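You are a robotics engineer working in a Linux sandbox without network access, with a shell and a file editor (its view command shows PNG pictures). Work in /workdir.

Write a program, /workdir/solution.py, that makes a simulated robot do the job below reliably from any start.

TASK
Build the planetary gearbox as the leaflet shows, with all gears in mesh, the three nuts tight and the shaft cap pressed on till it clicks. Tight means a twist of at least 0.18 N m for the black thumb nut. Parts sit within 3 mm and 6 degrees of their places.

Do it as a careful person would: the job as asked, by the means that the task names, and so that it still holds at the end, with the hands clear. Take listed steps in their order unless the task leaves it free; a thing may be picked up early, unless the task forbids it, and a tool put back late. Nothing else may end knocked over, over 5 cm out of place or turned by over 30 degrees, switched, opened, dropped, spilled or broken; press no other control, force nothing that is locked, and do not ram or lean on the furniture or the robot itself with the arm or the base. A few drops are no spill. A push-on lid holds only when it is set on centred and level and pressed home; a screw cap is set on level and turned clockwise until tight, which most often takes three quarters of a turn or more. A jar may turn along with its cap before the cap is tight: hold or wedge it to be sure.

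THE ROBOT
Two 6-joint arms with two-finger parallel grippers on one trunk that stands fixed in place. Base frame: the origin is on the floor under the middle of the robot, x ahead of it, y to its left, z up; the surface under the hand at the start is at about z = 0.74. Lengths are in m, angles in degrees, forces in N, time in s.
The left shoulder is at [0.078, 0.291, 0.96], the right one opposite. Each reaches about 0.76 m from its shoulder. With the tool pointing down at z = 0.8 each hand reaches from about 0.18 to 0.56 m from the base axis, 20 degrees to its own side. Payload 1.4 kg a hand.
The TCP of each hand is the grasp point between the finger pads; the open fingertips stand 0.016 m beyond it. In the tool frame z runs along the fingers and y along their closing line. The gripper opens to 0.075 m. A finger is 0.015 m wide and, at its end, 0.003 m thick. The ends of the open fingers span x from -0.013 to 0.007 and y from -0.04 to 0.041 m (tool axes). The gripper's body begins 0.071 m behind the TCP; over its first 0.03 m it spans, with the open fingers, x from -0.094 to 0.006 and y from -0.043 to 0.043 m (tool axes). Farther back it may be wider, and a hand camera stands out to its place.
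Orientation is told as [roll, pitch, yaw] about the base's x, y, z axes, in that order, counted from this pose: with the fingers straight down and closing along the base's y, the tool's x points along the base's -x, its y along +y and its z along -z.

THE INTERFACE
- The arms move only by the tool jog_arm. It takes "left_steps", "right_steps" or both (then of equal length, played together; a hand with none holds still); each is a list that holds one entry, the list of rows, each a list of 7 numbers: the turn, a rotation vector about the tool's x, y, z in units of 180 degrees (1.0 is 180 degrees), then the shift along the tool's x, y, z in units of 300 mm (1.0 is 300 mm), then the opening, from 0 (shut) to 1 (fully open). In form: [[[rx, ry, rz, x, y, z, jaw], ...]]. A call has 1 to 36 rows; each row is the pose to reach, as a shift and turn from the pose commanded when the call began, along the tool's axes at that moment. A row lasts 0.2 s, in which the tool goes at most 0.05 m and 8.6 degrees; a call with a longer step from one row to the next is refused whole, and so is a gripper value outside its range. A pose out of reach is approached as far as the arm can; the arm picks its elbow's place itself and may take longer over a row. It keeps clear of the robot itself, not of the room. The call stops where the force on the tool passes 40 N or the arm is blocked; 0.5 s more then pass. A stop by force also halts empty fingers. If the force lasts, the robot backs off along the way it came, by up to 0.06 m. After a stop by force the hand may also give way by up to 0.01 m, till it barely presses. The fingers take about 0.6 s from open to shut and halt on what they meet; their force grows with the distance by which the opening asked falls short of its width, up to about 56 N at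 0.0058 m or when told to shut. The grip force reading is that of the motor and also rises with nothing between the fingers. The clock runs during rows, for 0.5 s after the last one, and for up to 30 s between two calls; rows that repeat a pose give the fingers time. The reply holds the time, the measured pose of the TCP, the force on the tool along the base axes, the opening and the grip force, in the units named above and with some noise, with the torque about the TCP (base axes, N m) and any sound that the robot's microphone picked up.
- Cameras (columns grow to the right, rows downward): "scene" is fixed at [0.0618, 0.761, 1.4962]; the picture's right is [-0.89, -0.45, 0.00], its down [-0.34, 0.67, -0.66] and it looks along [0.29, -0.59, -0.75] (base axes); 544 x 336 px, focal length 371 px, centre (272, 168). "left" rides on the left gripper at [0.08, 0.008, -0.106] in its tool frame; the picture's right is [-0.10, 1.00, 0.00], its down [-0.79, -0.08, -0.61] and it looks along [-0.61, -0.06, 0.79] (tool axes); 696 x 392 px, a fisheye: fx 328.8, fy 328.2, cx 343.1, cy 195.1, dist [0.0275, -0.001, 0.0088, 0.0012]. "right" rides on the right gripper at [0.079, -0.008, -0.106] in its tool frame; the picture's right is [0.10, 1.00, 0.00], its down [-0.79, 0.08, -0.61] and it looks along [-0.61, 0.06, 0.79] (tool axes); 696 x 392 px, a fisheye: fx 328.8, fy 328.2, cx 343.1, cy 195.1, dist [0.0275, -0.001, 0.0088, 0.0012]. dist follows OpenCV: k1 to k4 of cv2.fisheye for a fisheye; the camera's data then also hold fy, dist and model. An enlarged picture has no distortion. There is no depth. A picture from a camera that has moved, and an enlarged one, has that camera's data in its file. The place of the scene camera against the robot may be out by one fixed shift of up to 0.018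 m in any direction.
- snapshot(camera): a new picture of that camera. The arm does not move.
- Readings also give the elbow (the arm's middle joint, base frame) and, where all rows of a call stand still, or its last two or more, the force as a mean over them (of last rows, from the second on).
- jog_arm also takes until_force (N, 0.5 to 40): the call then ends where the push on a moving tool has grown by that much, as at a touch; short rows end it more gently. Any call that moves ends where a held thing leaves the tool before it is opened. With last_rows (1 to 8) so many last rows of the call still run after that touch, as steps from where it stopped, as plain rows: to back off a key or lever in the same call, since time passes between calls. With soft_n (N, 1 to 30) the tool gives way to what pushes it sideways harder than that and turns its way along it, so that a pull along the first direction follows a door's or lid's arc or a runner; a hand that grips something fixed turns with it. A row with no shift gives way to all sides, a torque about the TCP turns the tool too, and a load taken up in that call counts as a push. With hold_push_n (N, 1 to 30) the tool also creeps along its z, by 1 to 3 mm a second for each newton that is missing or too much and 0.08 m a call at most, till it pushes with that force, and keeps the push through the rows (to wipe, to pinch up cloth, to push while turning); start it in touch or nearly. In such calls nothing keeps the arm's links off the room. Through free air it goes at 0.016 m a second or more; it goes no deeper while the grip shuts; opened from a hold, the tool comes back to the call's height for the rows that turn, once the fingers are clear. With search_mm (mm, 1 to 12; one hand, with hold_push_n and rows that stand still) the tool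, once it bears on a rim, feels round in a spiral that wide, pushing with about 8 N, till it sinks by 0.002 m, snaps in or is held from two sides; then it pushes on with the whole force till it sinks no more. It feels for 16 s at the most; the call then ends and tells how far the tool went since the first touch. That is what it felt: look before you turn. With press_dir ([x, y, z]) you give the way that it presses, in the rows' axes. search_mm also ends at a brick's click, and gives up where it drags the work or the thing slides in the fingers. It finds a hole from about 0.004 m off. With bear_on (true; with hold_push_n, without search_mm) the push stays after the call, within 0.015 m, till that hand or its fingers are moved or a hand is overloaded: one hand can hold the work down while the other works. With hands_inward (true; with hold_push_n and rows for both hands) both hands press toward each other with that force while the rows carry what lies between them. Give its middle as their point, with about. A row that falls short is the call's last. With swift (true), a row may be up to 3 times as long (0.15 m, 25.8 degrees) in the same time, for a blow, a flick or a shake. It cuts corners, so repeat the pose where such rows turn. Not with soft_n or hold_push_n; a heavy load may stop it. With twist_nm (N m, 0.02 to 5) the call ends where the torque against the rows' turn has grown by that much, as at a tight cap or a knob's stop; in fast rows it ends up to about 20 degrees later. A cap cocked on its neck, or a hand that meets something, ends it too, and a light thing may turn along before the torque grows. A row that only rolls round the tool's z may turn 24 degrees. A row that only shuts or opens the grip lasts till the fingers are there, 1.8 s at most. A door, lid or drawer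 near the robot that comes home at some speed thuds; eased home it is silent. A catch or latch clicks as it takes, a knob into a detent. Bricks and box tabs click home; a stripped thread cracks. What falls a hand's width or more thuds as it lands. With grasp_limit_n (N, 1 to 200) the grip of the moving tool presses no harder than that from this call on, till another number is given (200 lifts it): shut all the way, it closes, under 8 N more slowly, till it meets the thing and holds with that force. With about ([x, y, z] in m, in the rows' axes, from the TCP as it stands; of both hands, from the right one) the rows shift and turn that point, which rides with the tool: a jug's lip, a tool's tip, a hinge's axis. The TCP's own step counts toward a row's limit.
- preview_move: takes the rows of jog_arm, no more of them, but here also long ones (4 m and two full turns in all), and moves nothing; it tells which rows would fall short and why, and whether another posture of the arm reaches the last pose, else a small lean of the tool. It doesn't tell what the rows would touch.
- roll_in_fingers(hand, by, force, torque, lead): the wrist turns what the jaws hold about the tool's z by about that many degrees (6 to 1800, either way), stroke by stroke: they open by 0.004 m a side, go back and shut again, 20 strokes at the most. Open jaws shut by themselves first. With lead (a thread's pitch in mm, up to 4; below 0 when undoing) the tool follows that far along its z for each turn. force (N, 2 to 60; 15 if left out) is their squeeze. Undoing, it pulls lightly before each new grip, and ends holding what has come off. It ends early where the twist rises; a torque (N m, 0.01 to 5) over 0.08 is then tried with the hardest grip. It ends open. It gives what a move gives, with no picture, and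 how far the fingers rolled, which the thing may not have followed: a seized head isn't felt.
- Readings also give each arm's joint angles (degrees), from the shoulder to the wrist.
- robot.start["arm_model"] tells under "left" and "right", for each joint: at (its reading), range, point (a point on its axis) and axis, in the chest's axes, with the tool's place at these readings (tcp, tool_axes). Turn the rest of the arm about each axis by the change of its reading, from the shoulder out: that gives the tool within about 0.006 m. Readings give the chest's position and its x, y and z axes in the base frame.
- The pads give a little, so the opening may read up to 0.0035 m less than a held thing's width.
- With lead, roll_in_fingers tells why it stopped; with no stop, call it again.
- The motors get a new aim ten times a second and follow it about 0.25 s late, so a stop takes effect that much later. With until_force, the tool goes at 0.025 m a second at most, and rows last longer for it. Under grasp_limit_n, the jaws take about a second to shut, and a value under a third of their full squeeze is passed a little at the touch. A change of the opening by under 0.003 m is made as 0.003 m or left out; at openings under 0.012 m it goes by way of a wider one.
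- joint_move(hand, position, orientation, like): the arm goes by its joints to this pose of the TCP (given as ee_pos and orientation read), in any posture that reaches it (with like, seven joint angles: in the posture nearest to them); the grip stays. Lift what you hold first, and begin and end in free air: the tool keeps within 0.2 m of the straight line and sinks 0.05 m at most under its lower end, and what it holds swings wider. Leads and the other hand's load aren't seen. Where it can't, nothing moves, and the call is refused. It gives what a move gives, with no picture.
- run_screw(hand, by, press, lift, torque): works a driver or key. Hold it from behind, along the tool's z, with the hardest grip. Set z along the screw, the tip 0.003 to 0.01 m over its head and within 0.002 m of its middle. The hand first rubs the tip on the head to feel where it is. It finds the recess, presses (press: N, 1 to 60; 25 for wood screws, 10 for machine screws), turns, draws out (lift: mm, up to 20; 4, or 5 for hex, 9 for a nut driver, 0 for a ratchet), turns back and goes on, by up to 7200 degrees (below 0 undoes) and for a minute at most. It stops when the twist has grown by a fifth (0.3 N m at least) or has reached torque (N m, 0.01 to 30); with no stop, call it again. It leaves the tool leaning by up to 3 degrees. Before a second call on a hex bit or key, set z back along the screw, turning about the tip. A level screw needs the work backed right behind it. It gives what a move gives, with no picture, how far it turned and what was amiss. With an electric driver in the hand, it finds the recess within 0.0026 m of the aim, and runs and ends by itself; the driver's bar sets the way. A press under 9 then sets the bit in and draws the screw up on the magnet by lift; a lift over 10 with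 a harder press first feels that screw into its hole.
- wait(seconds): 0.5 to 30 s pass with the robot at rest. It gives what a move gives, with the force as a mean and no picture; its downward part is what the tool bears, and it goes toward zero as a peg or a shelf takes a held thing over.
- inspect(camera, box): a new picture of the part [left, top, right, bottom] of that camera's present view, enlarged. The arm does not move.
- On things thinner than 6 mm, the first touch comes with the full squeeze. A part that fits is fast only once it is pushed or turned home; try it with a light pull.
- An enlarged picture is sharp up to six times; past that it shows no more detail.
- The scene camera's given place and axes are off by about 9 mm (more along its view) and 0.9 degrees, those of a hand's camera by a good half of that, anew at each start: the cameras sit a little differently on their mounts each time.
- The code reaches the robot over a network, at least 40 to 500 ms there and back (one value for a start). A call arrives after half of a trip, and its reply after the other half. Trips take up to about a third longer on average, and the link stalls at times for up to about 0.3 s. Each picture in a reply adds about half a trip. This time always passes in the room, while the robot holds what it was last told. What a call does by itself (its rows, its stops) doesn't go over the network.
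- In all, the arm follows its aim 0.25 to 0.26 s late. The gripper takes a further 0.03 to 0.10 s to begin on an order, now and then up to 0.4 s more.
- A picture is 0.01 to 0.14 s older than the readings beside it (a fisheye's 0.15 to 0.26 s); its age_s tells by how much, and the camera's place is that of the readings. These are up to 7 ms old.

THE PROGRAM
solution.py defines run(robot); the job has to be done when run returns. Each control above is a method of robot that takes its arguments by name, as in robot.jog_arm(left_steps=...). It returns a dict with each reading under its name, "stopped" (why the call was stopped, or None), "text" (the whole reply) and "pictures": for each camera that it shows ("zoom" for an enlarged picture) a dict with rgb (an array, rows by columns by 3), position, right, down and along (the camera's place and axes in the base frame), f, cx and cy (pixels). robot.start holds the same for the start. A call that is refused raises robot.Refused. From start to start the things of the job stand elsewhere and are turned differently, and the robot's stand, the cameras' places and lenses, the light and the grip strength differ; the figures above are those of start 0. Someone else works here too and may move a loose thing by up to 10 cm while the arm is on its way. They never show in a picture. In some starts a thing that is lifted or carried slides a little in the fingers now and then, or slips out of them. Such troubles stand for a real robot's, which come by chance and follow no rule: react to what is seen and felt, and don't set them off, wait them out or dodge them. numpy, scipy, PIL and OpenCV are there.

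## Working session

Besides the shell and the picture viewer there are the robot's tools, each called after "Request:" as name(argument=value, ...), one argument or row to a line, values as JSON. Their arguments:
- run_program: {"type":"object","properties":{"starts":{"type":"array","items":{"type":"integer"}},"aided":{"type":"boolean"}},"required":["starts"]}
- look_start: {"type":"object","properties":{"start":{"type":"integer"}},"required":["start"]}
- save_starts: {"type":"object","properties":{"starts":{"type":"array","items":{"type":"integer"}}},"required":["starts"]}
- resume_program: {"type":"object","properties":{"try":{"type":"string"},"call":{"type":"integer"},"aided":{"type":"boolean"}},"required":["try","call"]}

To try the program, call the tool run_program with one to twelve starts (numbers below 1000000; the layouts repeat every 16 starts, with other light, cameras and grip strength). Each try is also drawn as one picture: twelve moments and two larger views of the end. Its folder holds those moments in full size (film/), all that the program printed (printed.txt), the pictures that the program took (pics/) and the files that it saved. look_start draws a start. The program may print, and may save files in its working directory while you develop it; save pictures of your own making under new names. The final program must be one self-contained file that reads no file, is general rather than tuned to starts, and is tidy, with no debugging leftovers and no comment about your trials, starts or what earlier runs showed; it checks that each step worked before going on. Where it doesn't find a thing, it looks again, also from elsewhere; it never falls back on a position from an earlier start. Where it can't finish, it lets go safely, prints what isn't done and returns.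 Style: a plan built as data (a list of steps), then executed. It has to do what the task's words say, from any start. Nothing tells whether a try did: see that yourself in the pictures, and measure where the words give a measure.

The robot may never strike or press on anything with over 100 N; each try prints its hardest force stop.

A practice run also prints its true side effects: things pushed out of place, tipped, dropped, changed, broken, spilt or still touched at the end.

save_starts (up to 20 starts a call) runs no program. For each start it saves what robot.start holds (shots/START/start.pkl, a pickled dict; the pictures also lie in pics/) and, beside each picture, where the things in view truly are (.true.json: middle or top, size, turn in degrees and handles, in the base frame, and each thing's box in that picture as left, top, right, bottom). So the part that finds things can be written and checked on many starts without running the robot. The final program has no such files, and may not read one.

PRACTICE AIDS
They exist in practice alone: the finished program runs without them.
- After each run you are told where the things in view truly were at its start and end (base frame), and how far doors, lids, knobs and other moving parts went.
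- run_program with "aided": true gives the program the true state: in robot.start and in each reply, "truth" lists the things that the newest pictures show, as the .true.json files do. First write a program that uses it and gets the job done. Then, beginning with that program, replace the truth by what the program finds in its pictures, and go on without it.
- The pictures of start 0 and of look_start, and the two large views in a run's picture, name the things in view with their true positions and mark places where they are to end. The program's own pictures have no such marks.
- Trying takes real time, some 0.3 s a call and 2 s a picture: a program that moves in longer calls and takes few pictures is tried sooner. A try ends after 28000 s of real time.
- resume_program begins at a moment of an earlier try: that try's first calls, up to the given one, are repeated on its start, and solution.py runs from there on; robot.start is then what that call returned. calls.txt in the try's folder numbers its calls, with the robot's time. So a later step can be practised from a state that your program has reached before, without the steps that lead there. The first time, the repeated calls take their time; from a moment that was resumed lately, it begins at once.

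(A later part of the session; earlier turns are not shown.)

```bash
cd /workdir && cat src/a_geom.py src/b_shape.py src/c_parts.py src/d_fit.py
```

```text
import itertools

import cv2
import numpy as np
from scipy.linalg import block_diag
from scipy.spatial import ConvexHull
from scipy.spatial.transform import Rotation

# ------------------------------------------------------------------ poses (4 x 4, mm, degrees)

UP = np.array([0.0, 0.0, 1.0])


def pose(xyz=(0, 0, 0), turn=None):
    m = np.eye(4)
    m[:3, 3] = xyz
    if turn is not None:
        m[:3, :3] = turn
    return m


def spin(degrees):
    """Rotation matrix of a rotation vector given in degrees."""
    return Rotation.from_rotvec(np.asarray(degrees, float), degrees=True).as_matrix()


def rotvec(turn):
    return Rotation.from_matrix(turn[:3, :3]).as_rotvec(degrees=True)


def upright(xyz, yaw=0.0):
    return pose(xyz, spin(UP * yaw))


def inverse(m):
    return pose(-m[:3, :3].T @ m[:3, 3], m[:3, :3].T)


def apply(m, points):
    return np.asarray(points, float) @ m[:3, :3].T + m[:3, 3]


def shifted(m, xyz):
    return pose(m[:3, 3] + xyz, m[:3, :3])


def turned(m, degrees, about):
    """The pose m turned by a rotation vector about a point."""
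    r = spin(degrees)
    return pose(about + r @ (m[:3, 3] - about), r @ m[:3, :3])


def difference(m, reference):
    """Shift and turn that take the reference to m, along the reference's axes."""
    d = inverse(reference) @ m
    return np.r_[d[:3, 3], rotvec(d)]


def nudged(m, step):
    return m @ pose(step[:3], spin(step[3:]))


def yaw_of(m):
    return np.degrees(np.arctan2(m[1, 0] - m[0, 1], m[0, 0] + m[1, 1]))


def lean_of(m):
    return np.degrees(np.arccos(np.clip(m[2, 2], -1, 1)))


def wrap(angle, period=360.0):
    return (angle + period / 2) % period - period / 2


def polar(radius, degrees):
    a = np.radians(degrees)
    return np.stack([radius * np.cos(a), radius * np.sin(a)], -1)


def norm(v):
    return np.linalg.norm(v, axis=-1)
# ------------------------------------------------------------------ shapes made of upright slabs


def circle(radius, at=(0, 0)):
    return polar(radius, np.linspace(0, 360, int(24 + 2 * radius), endpoint=False)) + at


def hole(radius, at=(0, 0)):
    return circle(radius, at)[::-1]


def rotated(loop, degrees):
    return np.asarray(loop, float) @ spin(UP * degrees)[:2, :2].T


class Slab:
    """Outlines (anticlockwise) and holes (clockwise) extruded from z0 to z1."""
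    CELL = 0.25

    def __init__(self, loops, z0, z1, step=1.0, tone=0, seen=True):
        self.loops = [np.asarray(loop, float) for loop in loops]
        self.z0, self.z1, self.step, self.tone, self.seen = z0, z1, step, tone, seen
        corners = np.vstack(self.loops)
        self.low = corners.min(0) - 1
        self.size = np.ceil((corners.max(0) + 1 - self.low) / self.CELL).astype(int)
        self.mask = np.zeros(self.size[::-1], np.uint8)
        cv2.fillPoly(self.mask, [np.round((loop - self.low) / self.CELL * 16).astype(np.int32)
                                 for loop in self.loops], 1, shift=4)
        self.core = cv2.erode(self.mask, cv2.getStructuringElement(cv2.MORPH_ELLIPSE, (5, 5)))
        self.middle = (corners.min(0) + corners.max(0)) / 2
        self.radius = norm(corners - self.middle).max()

    def placed(self, at):
        """This slab at an upright pose."""
        loops = [rotated(loop, yaw_of(at)) + at[:2, 3] for loop in self.loops]
        return Slab(loops, self.z0 + at[2, 3], self.z1 + at[2, 3], self.step, self.tone, self.seen)

    def covers(self, xy, mask):
        i = np.clip(((xy - self.low) / self.CELL + 0.5).astype(int), 0, self.size - 1)
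        return mask[i[..., 1], i[..., 0]] > 0

    def holds(self, p):
        return (p[:, 2] > self.z0) & (p[:, 2] < self.z1) & self.covers(p[:, :2], self.mask)

    def hides(self, p, eye):
        """Which of the points p lie behind this slab as seen from the eye."""
        hidden = np.zeros(len(p), bool)
        margin = 0.3
        if self.z1 - self.z0 < 2 * margin:
            return hidden
        ray = eye - p
        rise = np.where(np.abs(ray[:, 2]) < 1e-6, 1e-6, ray[:, 2])
        ta, tb = (self.z0 + margin - p[:, 2]) / rise, (self.z1 - margin - p[:, 2]) / rise
        run = norm(ray[:, :2]) + 1e-6
        nearest = ((self.middle - p[:, :2]) * ray[:, :2]).sum(1) / run ** 2
        miss = norm(p[:, :2] + nearest[:, None] * ray[:, :2] - self.middle)
        half = np.sqrt(np.maximum(self.radius ** 2 - miss ** 2, 0)) / run
        t0 = np.maximum.reduce([np.minimum(ta, tb), nearest - half, np.zeros(len(p))])
        t1 = np.minimum.reduce([np.maximum(ta, tb), nearest + half, np.ones(len(p))])
        k = np.flatnonzero(t1 > t0)
        if len(k):
            count = int(np.clip(((t1 - t0) * run)[k].max() / 1.2, 4, 30))
            t = t0[k, None] + (t1 - t0)[k, None] * np.linspace(0, 1, count)
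            hidden[k] = self.covers(p[k, None, :2] + t[..., None] * ray[k, None, :2], self.core).any(1)
        return hidden

    def rims(self):
        """Rows of point, outward normal, and +1 on the top rim or -1 on the bottom rim."""
        rows = []
        for loop in self.loops:
            side = np.roll(loop, -1, 0) - loop
            ends = np.r_[0, np.cumsum(norm(side))]
            count = max(12, int(ends[-1] / self.step))
            s = (np.arange(count) + 0.5) * ends[-1] / count
            k = np.searchsorted(ends, s) - 1
            along = side[k] / norm(side[k])[:, None]
            xy = loop[k] + along * (s - ends[k])[:, None]
            for z, face in ((self.z1, 1), (self.z0, -1)):
                rows.append(np.c_[xy, np.full(count, z), along[:, 1], -along[:, 0], np.tile([0, face], (count, 1))])
        return np.vstack(rows)

    def skin(self):
        """Points all over the walls, some 2.5 mm apart."""
        xy = self.rims()
        xy = xy[xy[:, 6] > 0][::max(1, int(2.5 / self.step)), :2]
        return np.vstack([np.c_[xy, np.full(len(xy), z)] for z in np.arange(self.z1, self.z0, -5.0)])

    def flanks(self, eye):
        """Rows as in rims, with 0 last, along the upright edges of the silhouette."""
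        rows = [np.zeros((0, 7))]
        z = np.arange(self.z0 + 1, self.z1 - 0.5, self.step)
        for loop in self.loops:
            side = np.roll(loop, -1, 0) - loop
            out = np.c_[side[:, 1], -side[:, 0]] / norm(side)[:, None]
            facing = ((eye[:2] - loop) * out).sum(1) > 0
            before = np.roll(out, 1, 0)
            convex = before[:, 0] * out[:, 1] - before[:, 1] * out[:, 0] > 0
            for k in np.flatnonzero((facing != np.roll(facing, 1)) & convex):
                n = (out[k] + before[k]) / norm(out[k] + before[k])
                rows.append(np.c_[np.tile(loop[k], (len(z), 1)), z, np.tile([*n, 0, 0], (len(z), 1))])
        return np.vstack(rows)


class Shape:
    """A rigid part: its slabs, the turn after which it looks the same, and its colour."""

    def __init__(self, slabs, period=0, colour=None):
        self.slabs, self.period, self.colour = slabs, period, colour
        self.rims = [self.exposed(s, s.rims()) if s.seen else np.zeros((0, 7)) for s in slabs]
        self.radius = max(norm(np.vstack(s.loops)).max() for s in slabs)
        self.height = max(s.z1 for s in slabs)
        self.skin = np.vstack([s.skin() for s in slabs if s.z1 - s.z0 > 1])

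    def joined(self, other, at):
        """This shape with another one fixed to it."""
        return Shape([*self.slabs, *(slab.placed(at) for slab in other.slabs)], self.period, self.colour)

    def exposed(self, slab, rows):
        probe = rows[:, :3] + rows[:, 3:6] * 0.4 - np.outer(rows[:, 6], UP) * 0.3
        buried = np.zeros(len(rows), bool)
        for other in self.slabs:
            if other is not slab:
                buried |= other.holds(probe)
        return rows[~buried]

    def hides(self, p, eye):
        hidden = np.zeros(len(p), bool)
        for slab in self.slabs:
            k = np.flatnonzero(~hidden)
            hidden[k] = slab.hides(p[k], eye)
        return hidden

    def edges(self, eye):
        """The edges in sight of the eye. Rows of point, direction along, direction away, is-silhouette, tone."""
        found = []
        for slab, rims in zip(self.slabs, self.rims):
            if not slab.seen:
                continue
            rows = np.vstack([rims, self.exposed(slab, slab.flanks(eye))])
            point, out, face = rows[:, :3], rows[:, 3:6], rows[:, 6]
            wall, level = ((eye - point) * out).sum(1) > 0, (eye[2] - point[:, 2]) * face > 0
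            silhouette = (face == 0) | (wall != level)
            along = np.where(face[:, None] == 0, UP, out @ [[0, 1, 0], [-1, 0, 0], [0, 0, 0]])
            rows = np.c_[point, along, out + np.outer(face, UP), silhouette, slab.tone * silhouette]
            found.append(rows[wall | level | (face == 0)])
        rows = np.vstack(found)
        return rows[~self.hides(rows[:, :3] + 0.15 * rows[:, 6:9] * (1, 1, 0), eye)]
# ------------------------------------------------------------------ the kit (mm; z = 0 is a part's underside)

THIRDS = (0, 120, 240)
POST_CIRCLE, PIN_CIRCLE = 62.0, 30.0
PLATE_TOP, POST_TOP, SHAFT_TOP = 14.0, 100.0, 110.0


def spoke(start, end, half_width, degrees):
    tip = polar(half_width, np.linspace(-90, 90, 7)) + [end, 0]
    return rotated([(start, -half_width), *tip, (start, half_width)], degrees)


def wedge(r0, w0, r1, w1, degrees=0):
    return rotated([(r0, -w0), (r1, -w1), (r1, w1), (r0, w0)], degrees)


def pin(radius, at, z0, z1, step, bevel=1.0):
    return [Slab([circle(radius, at)], z0, z1 - bevel, step), Slab([circle(radius - bevel, at)], z1 - bevel - 0.5, z1, step)]


def gear(phase):
    tooth = [(11.6, -1.88), (14.2, -2.08), (17.1, -0.77), (17.1, 0.77), (14.2, 2.08), (11.6, 1.88)]
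    return [Slab([np.vstack([rotated(tooth, phase + a) for a in range(0, 360, 30)])], 1.3, 8.6),
            Slab([circle(11.9)], 0.4, 9.8)]


def carrier(z):
    slabs = [Slab([circle(13), hole(4.4)], z + 0.5, z + 7.8)]
    for a in THIRDS:
        slabs += [Slab([spoke(8, PIN_CIRCLE, 8.48, a)], z + 0.5, z + 7.8), *pin(4, polar(PIN_CIRCLE, a), z + 7.8, z + 26.1, 0.7)]
    return slabs


def hexagon(radius, phase):
    return polar(radius, np.arange(0, 360, 60) + phase)


FLUTES = np.arange(0, 360, 5)
SHAPES = {
    "base": Shape([Slab([circle(74.9)], 2.9, 12.9, 2.0, tone=-1),
                   Slab([wedge(42, 0.35, 49, 0.35, a) for a in range(0, 360, 15)], PLATE_TOP, PLATE_TOP + 0.01, 1.5, tone=1),
                   *pin(4, (0, 0), PLATE_TOP, SHAFT_TOP, 2.0),
                   *(s for a in THIRDS for s in pin(2.75, polar(POST_CIRCLE, a), PLATE_TOP, POST_TOP, 2.0, 0.8))],
                  120, "black"),
    "spacer": Shape([Slab([circle(8), hole(3.38)], 0.4, 9.55, 0.5)], 0, "white"),
    "red carrier": Shape(carrier(2), 120, "red"),
    "yellow carrier": Shape([*carrier(20), *gear(15), Slab([circle(8)], 9.8, 21)], 120, "yellow"),
    "ring": Shape([Slab([circle(53.95), hole(47.9)], 0.5, 27.45, 2.0),
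                   *(Slab([spoke(52, POST_CIRCLE, 8, a), hole(3.3, polar(POST_CIRCLE, a))], 0.5, 27.45) for a in THIRDS),
                   Slab([wedge(43.2, 0.83, 48.1, 3.78, a) for a in range(5, 360, 10)], 1.4, 8.4, 1.5)], 120, "blue"),
    "planet": Shape([*gear(0), Slab([circle(8), hole(4.3)], 9.8, 18.7, 0.6)], 30, "orange"),
    "sun": Shape([*gear(15), Slab([circle(9)], 9.8, 34.7), Slab([hexagon(8.63, 0), hole(4.3)], 34.7, 46, 0.6)], 60, "white"),
    "bridge": Shape([Slab([circle(19.95), hole(9.55)], 0.5, 7.8),
                     *(Slab([spoke(14, POST_CIRCLE, 8.97, a), hole(3.36, polar(POST_CIRCLE, a))], 0.5, 7.8, 1.2)
                       for a in THIRDS)], 120, "blue"),
    "nut": Shape([Slab([polar(12.35 + 0.4 * np.cos(np.radians(12 * FLUTES)), FLUTES), hole(3.4)], 4.5, 13.9, 0.7, tone=-1),
                  Slab([circle(8)], 0, 4.5, seen=False)], 30, "black"),
    "crank": Shape([Slab([circle(14), hexagon(8.94, 30)[::-1]], 0, 10.9), Slab([wedge(11, 6.9, 45, 6.9)], 0.2, 8.6),
                    Slab([circle(7, (38, 0))], 8.6, 30)], 360, "red"),
    "cap": Shape([Slab([circle(9)], 0.3, 13.5, 0.5)], 0, "white"),
}
# ------------------------------------------------------------------ fitting shapes to pictures


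class View:
    """A picture without distortion, and the camera's pose when it was taken."""

    def __init__(self, rgb, f, cx, cy, camera):
        self.rgb = np.asarray(rgb, np.float32)
        self.f, self.centre, self.camera = f, np.array([cx, cy]), camera
        grey = self.rgb.mean(2, keepdims=True)
        scale = 1 / max(np.percentile(grey, 85), 40)
        self.signal = cv2.GaussianBlur(np.dstack([grey, self.rgb - grey]) * scale, (0, 0), 1.0)
        self.fields = {}

    def project(self, points):
        p = apply(inverse(self.camera), points)
        return self.f * p[..., :2] / np.maximum(p[..., 2:], 1) + self.centre

    def ray(self, pixel):
        return self.camera[:3, :3] @ np.r_[(np.asarray(pixel) - self.centre) / self.f, 1]

    def on_level(self, pixel, z):
        ray, eye = self.ray(pixel), self.camera[:3, 3]
        return eye + ray * (z - eye[2]) / ray[2]

    def inside(self, pixels, margin=4):
        return ((pixels > margin) & (pixels < np.array(self.rgb.shape[1::-1]) - 1 - margin)).all(-1)

    def scale_at(self, point):
        """Pixels to the millimetre."""
        return self.f / apply(inverse(self.camera), point)[2]

    def directions(self, shrink):
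        """Edge directions (as doubled angles) of the picture made smaller, fading with weak contrast."""
        if shrink not in self.fields:
            small = cv2.GaussianBlur(self.signal, (0, 0), 0.5 * shrink)[::shrink, ::shrink]
            gx, gy = (cv2.Sobel(small, cv2.CV_32F, *d, scale=1 / 8) for d in ((1, 0), (0, 1)))
            c, s = (gx * gx - gy * gy).sum(2), 2 * (gx * gy).sum(2)
            strength = np.hypot(c, s)
            fade = 1 / (np.sqrt(strength + 1e-9) * (np.sqrt(strength) + 0.03))
            self.fields[shrink] = [cv2.GaussianBlur(a * fade, (0, 0), 0.7) for a in (c, s)]
        return self.fields[shrink]


class Outline:
    """The edges of a posed shape that a view should show, less those that other bodies hide."""

    def __init__(self, view, shape, at, others=()):
        eye = view.camera[:3, 3]
        rows = shape.edges(apply(inverse(at), eye))
        world = apply(at, rows[:, :3])
        keep = view.inside(view.project(world))
        for other, other_at in others:
            k = np.flatnonzero(keep)
            keep[k] = ~other.hides(apply(inverse(other_at), world[k]), apply(inverse(other_at), eye))
        self.view, rows = view, rows[keep]
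        self.points, self.along, self.away, self.tone = rows[:, :3], rows[:, 3:6], rows[:, 6:9], rows[:, 10]
        self.weight = np.where(rows[:, 9] > 0, 1.0, 0.35)
        self.place(at)

    def place(self, at):
        self.pixels = self.view.project(apply(at, self.points))
        along, away = (self.view.project(apply(at, self.points + 0.05 * d)) - self.pixels for d in (self.along, self.away))
        self.normals = np.c_[along[:, 1], -along[:, 0]] / (norm(along)[:, None] + 1e-9)
        self.normals *= np.where((away * self.normals).sum(1) < 0, -1, 1)[:, None]

    def slopes(self, at):
        """How far each edge moves across itself, in pixels, for each unit of a nudge of the pose."""
        columns = [self.view.project(apply(nudged(at, 0.01 * e), self.points)) - self.pixels for e in np.eye(6)]
        return np.stack([(c * self.normals).sum(1) for c in columns], 1) / 0.01

    def agreement(self, padded, shrink, span):
        """How well the edges' directions agree with the picture's for every shift of up to span cells."""
        cells = np.round(np.clip(self.pixels, 0, np.array(self.view.rgb.shape[1::-1]) - 1 - shrink) / shrink).astype(int)
        low, size = cells.min(0), np.ptp(cells, axis=0) + 1
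        nx, ny = self.normals.T
        total = 0
        for field, value in zip(padded, (nx * nx - ny * ny, 2 * nx * ny)):
            stencil = np.zeros(size[::-1], np.float32)
            np.add.at(stencil, tuple((cells - low).T[::-1]), value * self.weight / self.weight.sum())
            window = field[low[1] + 1:low[1] + size[1] + 2 * span + 1, low[0] + 1:low[0] + size[0] + 2 * span + 1]
            total = total + cv2.matchTemplate(window, stencil, cv2.TM_CCORR)
        return total

    def peaks(self, reach):
        """Edges of the picture within reach across each edge of the shape: their offsets and strengths."""
        s = np.arange(-reach - 2, reach + 3, dtype=np.float32)
        at = self.pixels[:, None] + s[None, :, None] * self.normals[:, None]
        side = self.normals[:, None, ::-1] * [1.5, -1.5]
        strip = sum(cv2.remap(self.view.signal, (at + k * side).astype(np.float32), None, cv2.INTER_LINEAR,
                              borderMode=cv2.BORDER_REPLICATE) for k in (-1, 0, 1)) / 3
        change = (strip[:, 2:] - strip[:, :-2]) / 2
        g = norm(change)
        a, b, c = g[:, :-2], g[:, 1:-1], g[:, 2:]
        offset = s[2:-2] + 0.5 * (a - c) / np.minimum(a - 2 * b + c, -1e-9)
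        peak = (b >= a) & (b > c)
        strength = np.where(peak, b * b / (b * b + 0.015 ** 2) * (b / b.max(1, keepdims=True).clip(1e-6)) ** 0.5, 0)
        wrong_way = change[:, 1:-1, 0] * self.tone[:, None] > 0
        return np.where(peak, offset, 0), np.where(wrong_way, 0.15 * strength, strength)


class Fit:
    """A pose found in a view, its spread (covariance of a nudge), and the share of edges that agree."""

    def __init__(self, at, spread, score, count):
        self.at, self.spread, self.score, self.count = at, spread, score, count


def spread_of(shift, turn):
    return np.diag(np.r_[np.broadcast_to(shift, 3), np.broadcast_to(turn, 3)].astype(float) ** 2)


def match(offsets, strengths, width):
    """For each edge the offset that it is drawn to, and how sure that is."""
    likely = strengths * np.exp(-0.5 * (offsets / width) ** 2)
    best = likely.argmax(1)[:, None]
    top = np.take_along_axis(likely, best, 1)[:, 0]
    return np.take_along_axis(offsets, best, 1)[:, 0], top * top / (likely.sum(1) + 0.1)


def refine(view, shape, at, prior, spread, others=(), reach=1.5):
    """Pulls a shape's edges onto the picture's from within reach (mm), weighed against a prior pose."""
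    firm = np.linalg.inv(spread)
    scale = view.scale_at(at[:3, 3])
    for width in np.geomspace(max(reach * scale, 2.0), max(0.12 * scale, 0.9), 5):
        outline = Outline(view, shape, at, others)
        count = len(outline.points)
        if count < 20:
            return Fit(prior, spread, 0.0, count)
        for _ in range(3):
            offsets, strengths = outline.peaks(int(2.5 * width + 2))
            offset, sure = match(offsets, strengths, width)
            own_axes = np.kron(np.eye(2), at[:3, :3].T @ prior[:3, :3])
            slopes = outline.slopes(at) @ own_axes
            weight = sure * outline.weight / (0.1 * scale + 0.3) ** 2 * min(0.25, 60 / count)
            information = slopes.T @ (slopes * weight[:, None]) + firm
            step = np.linalg.solve(information, slopes.T @ (weight * offset) - firm @ difference(at, prior))
            at = nudged(at, own_axes @ step)
            outline.place(at)
    near = (strengths * (np.abs(offsets) < max(1.5, 0.25 * scale))).max(1)
    return Fit(at, np.linalg.inv(information), (near * outline.weight).sum() / outline.weight.sum(), count)


def search(view, shape, at, reach, yaws=(0,), others=(), keep=3, depth=0.0):
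    """The likeliest poses among shifts across (reach) and along (depth) the line of sight and turns about the axis."""
    scale = view.scale_at(at[:3, 3])
    shrink = max(1, int(round(scale * np.clip(shape.radius / 30, 0.45, 1.3))))
    span = int(np.ceil(reach * scale / shrink))
    padded = [np.pad(a, span + 1) for a in view.directions(shrink)]
    ray = at[:3, 3] - view.camera[:3, 3]
    step = 1.5 * shrink / scale / shape.radius
    count = int(depth / norm(ray) / step + 0.5)
    found = []
    for yaw in yaws:
        outline = Outline(view, shape, at @ upright((0, 0, 0), yaw), others)
        for farther in step * np.arange(-count, count + 1) if len(outline.points) >= 20 else ():
            trial = shifted(at @ upright((0, 0, 0), yaw), farther * ray)
            outline.place(trial)
            total = outline.agreement(padded, shrink, span)
            tops = np.argwhere(total == cv2.dilate(total, np.ones((7, 7))))
            for y, x in sorted(tops, key=lambda t: -total[tuple(t)])[:keep]:
                across = np.array([x - span, y - span]) * shrink / scale
                found.append((total[y, x], yaw, across, shifted(trial, view.camera[:3, :2] @ across * (1 + farther))))
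    chosen = []
    for _, yaw, across, trial in sorted(found, key=lambda f: -f[0]):
        if len(chosen) < keep and not any(norm(across - a) < 3 and abs(wrap(yaw - y, shape.period or 360)) < 9
                                          for y, a, _ in chosen):
            chosen.append((yaw, across, trial))
    return [trial for _, _, trial in chosen]


def best_fit(view, shape, expected, spread, others=(), most=30.0):
    """The best fit within the spread of an expected pose, searching where that is wide."""
    across, ray = expected[:3, :3].T @ view.camera[:3, :2], apply(inverse(expected), view.camera[:3, 3])
    depth = 2 * np.sqrt(ray @ spread[:3, :3] @ ray) / norm(ray)
    reach = min(3 * np.sqrt(np.linalg.eigvalsh(across.T @ spread[:3, :3] @ across).max()), most)
    turn, step = min(3 * np.sqrt(spread[5, 5]), shape.period / 2), min(7.5, 150 / shape.radius)
    yaws = step * np.arange(-int(turn / step), int(turn / step) + 1)
    starts = [expected] if reach < 10 and turn < 20 else []
    if reach > 2.5 or len(yaws) > 1:
        starts += search(view, shape, expected, reach, yaws, others, 2, depth)
    firm = np.linalg.inv(spread)

    def merit(fit):
        step = difference(fit.at, expected)
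        return fit.score - 0.006 * step @ firm @ step

    fits = [refine(view, shape, at, expected, spread, others, 1.2 + shape.radius * reach / 1200) for at in starts]
    return max(fits, key=merit, default=Fit(expected, spread, 0.0, 0))
```

```bash
cd /workdir && cat src/e_hand.py src/f_arm.py src/g_spots.py
```

```text
# ------------------------------------------------------------------ the hand (tool frame, mm)

JAW = 75.0


class Block:
    """A convex solid."""

    def __init__(self, corners):
        self.corners = np.array(list(corners), float)
        self.planes = np.unique(ConvexHull(self.corners).equations.round(4), axis=0)

    def crossing(self, p, direction, margin):
        """The t at which the lines p + t * direction enter and leave this solid, grown by a margin."""
        rate = direction @ self.planes[:, :3].T
        rate = np.where(np.abs(rate) < 1e-9, 1e-9, rate)
        t = (margin - self.planes[:, 3] - p @ self.planes[:, :3].T) / rate
        return np.where(rate < 0, t, -np.inf).max(1), np.where(rate > 0, t, np.inf).min(1)

    def hides(self, p, eye):
        enter, leave = self.crossing(p, eye - p, 0.8)
        return (leave > np.maximum(enter, 0)) & (enter < 1)


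def box(xs, ys, zs):
    return Block(itertools.product(xs, ys, zs))


FINGER_LEVELS = [(16, 5, -5, 2.2), (0, 7, -21, 4.7), (-30, 8, -53, 15.5), (-47, 8, -90, 23), (-56, 8, -94, 27)]
FINGER = [Block((x, y, z) for z, front, back, thickness in pair for x in (front, back) for y in (0, thickness))
          for pair in zip(FINGER_LEVELS, FINGER_LEVELS[1:])]
PALM = box((-96, 8), (-64, 64), (-105, -55))
CAMERA_AND_WRIST = [box((66, 106), (-26, 26), (-140, -95)), box((-80, 66), (-34, 34), (-200, -105))]


def hand_blocks(tool, gap):
    """The blocks of the fingers and the palm, each with its pose."""
    sides = [tool @ pose((0, sign * gap / 2, 0), np.diag([1, sign, 1])) for sign in (1, -1)]
    return [(block, side) for side in sides for block in FINGER] + [(PALM, tool)]


def headroom(tool, gap, points, margin):
    """By how much the hand has to stay above a pose if it is to come straight down clear of the points."""
    points = points[norm(points[:, :2] - tool[:2, 3]) < 190]
    need = 0.0
    for block, at in hand_blocks(tool, gap) + [(block, tool) for block in CAMERA_AND_WRIST]:
        corners = apply(at, block.corners)
        near = ((points > corners.min(0) - 2 * margin).all(1) & (points[:, :2] < corners.max(0)[:2] + 2 * margin).all(1))
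        if near.any():
            enter, leave = block.crossing(apply(inverse(at), points[near]), -at[2, :3], margin)
            need = max(need, leave[leave > enter].max(initial=0))
    return need


def lowest_point(tool, gap):
    blocks = hand_blocks(tool, gap) + [(block, shifted(tool, -15 * UP)) for block in CAMERA_AND_WRIST]
    return min(apply(at, block.corners)[:, 2].min() for block, at in blocks)


class Fingertips:
    """The outline of the open fingers' ends as the hand's own camera sees it; it is fitted like a shape."""
    radius = 40.0
    LINES = [((7, 6.7, -10), (7, 4.5, 0), (0, 1, 0)), ((7, 4.5, 0), (7, 1.9, 13), (0, 1, 0)),  # from, to, direction away
             ((4.5, 2.0, 16), (4.5, 0, 15.7), (-1, 0, 1)), ((3.5, 0, 15.7), (-5, 0, 15.7), (0, -1, 0)),
             ((-5.5, 0, 15.4), (-19.5, 0, 0.5), (0, -1, 0))]

    def __init__(self, gap):
        rows = []
        for sign, (a, b, away) in itertools.product((1, -1), np.array(self.LINES)):
            a, b, away = np.array([a + (0, gap / 2, 0), b + (0, gap / 2, 0), away]) * (1, sign, 1)
            rows += [[*(a + t * (b - a)), *((b - a) / norm(b - a)), *away, 1, -1] for t in np.linspace(0.1, 0.9, 16)]
        self.rows = np.array(rows)
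        self.period = 360

    def edges(self, eye):
        return self.rows


def attitude(yaw, tilt, bank=0.0):
    """The tool's axes with the fingers down, turned by yaw, their tips swung ahead by tilt and aside by bank."""
    return Rotation.from_euler("xyz", [bank, -tilt, yaw], degrees=True).as_matrix() @ np.diag([-1.0, 1.0, -1.0])


def angles_of(tool):
    bank, pitch, yaw = Rotation.from_matrix(tool[:3, :3] @ np.diag([-1.0, 1.0, -1.0])).as_euler("xyz", degrees=True)
    return np.array([yaw, -pitch, bank])
# ------------------------------------------------------------------ what is believed of the arms and the parts


class Belief:
    """One Gaussian over all the small corrections: the arms' errors and the places of the parts."""

    def __init__(self):
        self.mean, self.spread = np.zeros(0), np.zeros((0, 0))

    def add(self, sigmas):
        slot = np.arange(len(sigmas)) + len(self.mean)
        self.mean = np.r_[self.mean, np.zeros(len(sigmas))]
        self.spread = block_diag(self.spread, np.diag(np.square(sigmas)))
        return slot

    def renew(self, slot, sigmas, kept=0.0):
        """Forgets all but a share of what was known of some corrections."""
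        self.mean[slot] *= kept
        self.spread[slot] *= kept
        self.spread[:, slot] *= kept
        self.loosen(slot, np.sqrt(1 - kept ** 2) * np.asarray(sigmas))

    def loosen(self, slot, sigmas):
        self.spread[slot, slot] += np.square(sigmas)

    def derive(self, slot, slopes, sigmas):
        """Makes some corrections stand for a linear function of all of them, and then some."""
        change = np.eye(len(self.mean))
        change[slot] = slopes
        self.mean[slot], self.spread = 0, change @ self.spread @ change.T
        self.loosen(slot, sigmas)

    def slopes(self, seen, slots):
        """How the pose that the function seen returns is nudged by each correction."""
        now, slopes = seen(), np.zeros((6, len(self.mean)))
        for k in set(slots):
            self.mean[k] += 1e-3
            slopes[:, k] = difference(seen(), now) / 1e-3
            self.mean[k] -= 1e-3
        return slopes

    def absorb(self, slopes, before, step, after):
        """Takes in that a pose, expected with the spread before, lay a step away with the spread after."""
        gain = self.spread @ slopes.T @ np.linalg.inv(before)
        self.mean += gain @ step
        self.spread -= gain @ (before - after) @ gain.T
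        self.spread = (self.spread + self.spread.T) / 2


class Body:
    """A part, at a pose that is told from what it rests on: the room, another part or a hand."""

    def __init__(self, belief, kind):
        self.belief, self.kind, self.shape = belief, kind, SHAPES[kind]
        self.slot = belief.add(np.zeros(6))
        self.parent, self.anchor = None, pose()

    def attach(self, parent, at, sigmas):
        self.parent, self.anchor = parent, inverse(parent.at()) @ at if parent else at
        self.belief.renew(self.slot, sigmas)

    def gripped(self, arm, centre, sigmas):
        """Passes into a hand, whose fingers push a point of the part into the middle between them."""
        slopes = self.belief.slopes(lambda: inverse(arm.at()) @ self.at(), [*arm.slots(), *self.slots()])
        held = inverse(arm.at()) @ self.at()
        closing = held[1, :3]
        slopes[:3] -= np.outer(closing, closing @ slopes[:3])
        self.parent, self.anchor = arm, shifted(held, (0, -apply(held, centre)[1], 0))
        self.belief.derive(self.slot, slopes, sigmas)

    def local(self):
        return nudged(self.anchor, self.belief.mean[self.slot])

    def at(self):
        return self.parent.at() @ self.local() if self.parent else self.local()

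    def slots(self):
        return [*self.slot, *(self.parent.slots() if self.parent else ())]


# ------------------------------------------------------------------ the arms

UPPER_ARM, FOREARM, WRIST, ELBOW_OFFSET = 264.0, 252.3, 73.9, 13.75
TOOL_FROM_WRIST = np.array([44.0, 0.0, 166.4])
ARM_ERRORS = [8, 8, 5, 1, 1, 0.5, 0.3, 0.6, 0.6, 2.5, 1.5, 3, 1.5, 1.5]  # footing, joint zeros, sag of the wrist
MOUNT_ERRORS = [4.5, 4.5, 7, 0.5, 0.5, 0.5]
JOINT_PLAY = [0.08, 0.04, 0.05, 0.08, 0.08, 0.1]


def unit(degrees, a, b):
    return np.cos(np.radians(degrees)) * a + np.sin(np.radians(degrees)) * b


def arccos(value):
    return np.degrees(np.arccos(np.clip(value, -1, 1)))


def arctan(y, x):
    return np.degrees(np.arctan2(y, x))


def camera_of(picture):
    axes = Rotation.from_matrix(np.c_[picture["right"], picture["down"], picture["along"]])
    return pose(1000 * np.asarray(picture["position"]), axes.as_matrix())


class Arm:
    """An arm that is told true poses; it commands the readings that its learnt errors call for."""

    def __init__(self, robot, side, belief):
        self.robot, self.side, self.belief = robot, side, belief
        self.sign = 1 if side == "left" else -1
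        self.shoulder = 1000 * np.array(robot.start["chest position"]) + (60, 300 * self.sign, 0)
        self.errors, self.mount_error, self.play = (belief.add(s) for s in (ARM_ERRORS, MOUNT_ERRORS, JOINT_PLAY))
        self.read(robot.start)
        self.lens = robot.start["pictures"].get(side) or robot.snapshot(camera=side)["pictures"][side]
        self.mount = inverse(self.reading) @ camera_of(self.lens)
        self.command, self.opening, self.load = self.reading, JAW, None

    def read(self, reply):
        bank, pitch, yaw = reply[self.side + "_orientation"]
        self.reading = pose(1000 * np.array(reply[self.side + "_ee_pos"]), attitude(yaw, -pitch, bank))
        self.gap = 1000 * reply[self.side + "_finger_gap"]
        self.force = np.array(reply[self.side + "_contact_force"])
        self.torque = np.array(reply[self.side + "_wrist_torque"])

    def posture(self, tool):
        """The bend of elbow and wrist and the roll for a reading of the tool, and each joint's point and axis."""
        x, _, z = tool[:3, :3].T
        wrist = apply(tool, -TOOL_FROM_WRIST)
        out = (wrist - self.shoulder) * (1, 1, 0)
        out /= norm(out)
        across = np.array([-out[1], out[0], 0])
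        pitch = arctan(z @ out, z[2]) % 360
        shoulder, knuckle = self.shoulder + 20 * out, wrist - WRIST * unit(pitch, UP, out)
        span = knuckle - shoulder
        bend = arccos((span @ span - UPPER_ARM ** 2 - FOREARM ** 2) / (2 * UPPER_ARM * FOREARM))
        rise = arctan(span @ out, span[2]) - arccos((UPPER_ARM ** 2 + span @ span - FOREARM ** 2) / (2 * UPPER_ARM * norm(span)))
        swing = unit(pitch + 90, UP, out)
        roll = arctan(x @ np.cross(z, swing), x @ swing)
        axes = [(self.shoulder, UP), (shoulder, across), (shoulder + UPPER_ARM * unit(rise, UP, out), across),
                (knuckle, across), (wrist, swing), (wrist, z)]
        return (bend, pitch - rise - bend - ELBOW_OFFSET, roll), axes

    def true(self, reading):
        """Where the tool really is at a reading."""
        errors = self.belief.mean[self.errors]
        _, axes = self.posture(reading)
        weight_at = apply(reading, (-44, 0, -96))
        sag = [errors[12 + k] * np.cross(weight_at - point, -0.009 * UP) @ axis for k, (point, axis) in enumerate(axes[3:5])]
        turns = errors[6:12] + self.belief.mean[self.play] + [0, 0, 0, *sag, 0]
        for (point, axis), turn in zip(axes[::-1], turns[::-1]):
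            reading = turned(reading, axis * turn, point)
        return shifted(turned(reading, errors[3:6], self.shoulder), errors[:3])

    def reading_for(self, tool, rounds=3):
        reading = tool
        for _ in range(rounds):
            reading = reading @ inverse(self.true(reading)) @ tool
        return reading

    def ease(self, tool):
        """Degrees to spare before a joint's limit at a true pose; below zero it is out of reach."""
        reading = self.reading_for(tool, 1)
        (bend, pitch, roll), _ = self.posture(reading)
        if reading[0, 3] < 170:
            return -90.0
        return min(bend - 14, 148 - bend, 86 - abs(pitch), 115 - abs(roll))

    def at(self):
        return self.true(self.reading)

    def slots(self):
        return [*self.errors, *self.play]

    def camera(self):
        return self.at() @ nudged(self.mount, self.belief.mean[self.mount_error])

    def bearing(self, point):
        return arctan(*(point - self.shoulder)[1::-1])

    def aim(self):
        """The true pose that was last asked for."""
        return self.true(self.command)

    def settle(self):
        """Takes the reading for what was commanded, so that the next move makes up for the lag. Only in free air."""
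        self.command = self.reading

    def follow(self, path, rest=1, **options):
        """Goes through true poses, one a row, and returns the last reply."""
        path, start = [self.reading_for(tool) for tool in path], self.reading
        path += path[-1:] * rest
        while path:
            steps = [difference(reading, self.command) for reading in path[:36]]
            count = next((k for k, step in enumerate(steps) if norm(step[3:]) > 168), len(steps))
            rows = [[*step[3:] / 180, *step[:3] / 300, self.opening / JAW] for step in steps[:count]]
            reply = self.robot.jog_arm(**{self.side + "_steps": [rows]}, **options)
            self.read(reply)
            self.command, path = (self.reading, []) if reply["stopped"] else (path[count - 1], path[count:])
        self.belief.renew(self.play, JOINT_PLAY, 0.85 * np.exp(-norm(difference(self.reading, start)) / 100))
        return reply

    def line(self, start, end, stride, swing):
        """Poses from start to end, at most a stride (mm) and a swing (degrees) apart."""
        a, b = angles_of(start), angles_of(end)
        for angles, tool in ((a, start), (b, end)):
            angles[0] = self.bearing(tool[:3, 3]) + wrap(angles[0] - self.bearing(tool[:3, 3]))
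        count = int(max(norm(end[:3, 3] - start[:3, 3]) / stride, norm(b - a) / swing)) + 1
        return [pose(start[:3, 3] + t * (end[:3, 3] - start[:3, 3]), attitude(*(a + t * (b - a))))
                for t in np.arange(1, count + 1) / count]

    def move(self, *stations, stride=30.0, swing=7.0, dwell=1, **options):
        """Goes in straight lines through some poses, dwelling at each for some rows."""
        path, here = [], self.aim()
        for station in stations:
            if norm(difference(station, here)) > 0.5 or (station is stations[-1] and not path):
                path += [*path[-1:] * dwell, *self.line(here, station, stride, swing)]
                here = station
        return self.follow(path, **options)

    def set_opening(self, opening, **options):
        self.opening = float(np.clip(opening, 0, JAW))
        reply = self.robot.jog_arm(**{self.side + "_steps": [[[0] * 6 + [self.opening / JAW]]]}, **options)
        self.read(reply)

    def pixels(self, points):
        """Where points show in the fisheye's picture."""
        seen = apply(inverse(self.camera()), points)
        aside = norm(seen[..., :2]) + 1e-9
        angle = np.arctan2(aside, seen[..., 2])
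        angle = angle * np.polyval([*self.lens["dist"][::-1], 1], angle ** 2)
        return (angle / aside)[..., None] * seen[..., :2] * (self.lens["f"], self.lens["fy"]) + (self.lens["cx"], self.lens["cy"])

    def picture(self, reply, name):
        self.reading = camera_of(reply["pictures"][name]) @ inverse(self.mount)
        return reply["pictures"][name]

    def overview(self):
        return self.picture(self.robot.snapshot(camera=self.side), self.side)["rgb"]

    def look(self, point, radius):
        """An enlarged picture of the ball round a point, or of the nearest that the camera sees."""
        size = np.array(self.lens["rgb"].shape[1::-1])
        half = np.clip(self.lens["f"] * np.arctan2(radius, norm(point - self.camera()[:3, 3])), 58, size[1] / 2)
        middle = np.clip(self.pixels(point), half, size - half)
        zoom = self.picture(self.robot.inspect(camera=self.side, box=[int(v) for v in (*(middle - half), *(middle + half))]), "zoom")
        return View(zoom["rgb"], zoom["f"], zoom["cx"], zoom["cy"], self.camera())
# ------------------------------------------------------------------ spotting things in wide pictures

TABLE = 740.0
HUES = {"red": (-25, 12), "orange": (9, 31), "yellow": (33, 66), "blue": (180, 225)}
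CELL = 1.5
GROUND = np.stack(np.meshgrid(np.arange(170, 860, CELL), np.arange(-620, 760, CELL), [TABLE + 10], indexing="ij"), -1)[:, :, 0]


def disc(radius):
    return cv2.getStructuringElement(cv2.MORPH_ELLIPSE, (2 * int(radius) + 1,) * 2)


def outlines(mask):
    return cv2.findContours(mask, cv2.RETR_EXTERNAL, cv2.CHAIN_APPROX_SIMPLE)[0]


def colour_masks(rgb, scale, valid=Ellipsis):
    """Which pixels have each of the kit's colours; scale is in pixels to the millimetre."""
    rgb = np.asarray(rgb, np.float32)
    hue, saturation, value = cv2.split(cv2.cvtColor(rgb, cv2.COLOR_RGB2HSV))
    palest = rgb.min(2)
    small = cv2.resize(palest, None, fx=0.25 / scale, fy=0.25 / scale, interpolation=cv2.INTER_AREA)
    backdrop = cv2.resize(cv2.medianBlur(small.astype(np.uint8), 15), palest.shape[::-1])
    level = np.percentile(value[valid], 80)
    masks = {name: (wrap(hue - (low + high) / 2) ** 2 < (high - low) ** 2 / 4) & (value > 0.25 * level)
             & (saturation > (0.45 if name == "blue" else 0.68)) for name, (low, high) in HUES.items()}
    masks["white"] = (palest > 1.2 * backdrop + 3) & (saturation < 0.42) & (value > 0.7 * level)
    masks["black"] = (value < 0.38 * level) & (saturation < 0.6)
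    return masks


class Overview:
    """A fisheye picture laid out on the table, as if seen from straight above."""

    def __init__(self, arm):
        wide = arm.overview()
        pixels = arm.pixels(GROUND).astype(np.float32)
        self.camera = arm.camera()
        self.rgb = cv2.remap(wide, pixels, None, cv2.INTER_LINEAR)
        coarse, eye = GROUND[::4, ::4], self.camera[:3, 3]
        hidden = np.any([block.hides(apply(inverse(at), coarse.reshape(-1, 3)), apply(inverse(at), eye))
                         for block, at in hand_blocks(arm.at(), arm.gap)], 0).reshape(coarse.shape[:2])
        hidden = cv2.resize(cv2.dilate(hidden.astype(np.uint8), disc(2)), GROUND.shape[1::-1]) > 0
        self.valid = (~hidden & (norm(GROUND - eye) < 620) & (pixels > 2).all(2) & (pixels < np.array(wide.shape[1::-1]) - 3).all(2)
                      & (norm(pixels - (arm.lens["cx"], arm.lens["cy"])) < 0.5 * wide.shape[1]))

    def spots(self):
        """Patches in the kit's colours on plain ground: colour, width (mm) and place in the camera's frame."""
        masks = colour_masks(self.rgb, 1 / CELL, self.valid)
        coloured = cv2.dilate(np.any(list(masks.values()), 0).astype(np.uint8), disc(1)) > 0
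        found = []
        for colour, mask in masks.items():
            mask = cv2.morphologyEx((mask & self.valid).astype(np.uint8), cv2.MORPH_CLOSE, disc(4 if colour == "black" else 2))
            cv2.drawContours(mask, outlines(mask), -1, 1, cv2.FILLED)
            for outline in outlines(cv2.morphologyEx(mask, cv2.MORPH_OPEN, disc(5 if colour == "black" else 1))):
                (column, row), radius = cv2.minEnclosingCircle(outline)
                fill = cv2.contourArea(cv2.convexHull(outline)) / (np.pi * radius ** 2)
                if not 9 < 2 * radius * CELL < 220 or fill < (0.3 if colour in HUES or radius * CELL > 18 else 0.45):
                    continue
                rim = np.clip(polar(radius + 4, np.arange(0, 360, 6)) + (row, column), 0, np.array(mask.shape) - 1)
                rim = tuple(rim.astype(int).T)
                if self.valid[rim].mean() > 0.5 and (radius * CELL > 55 or coloured[rim][self.valid[rim]].mean() < 0.3):
                    found.append((colour, 2 * radius * CELL, apply(inverse(self.camera), GROUND[int(row), int(column)])))
        return found
```

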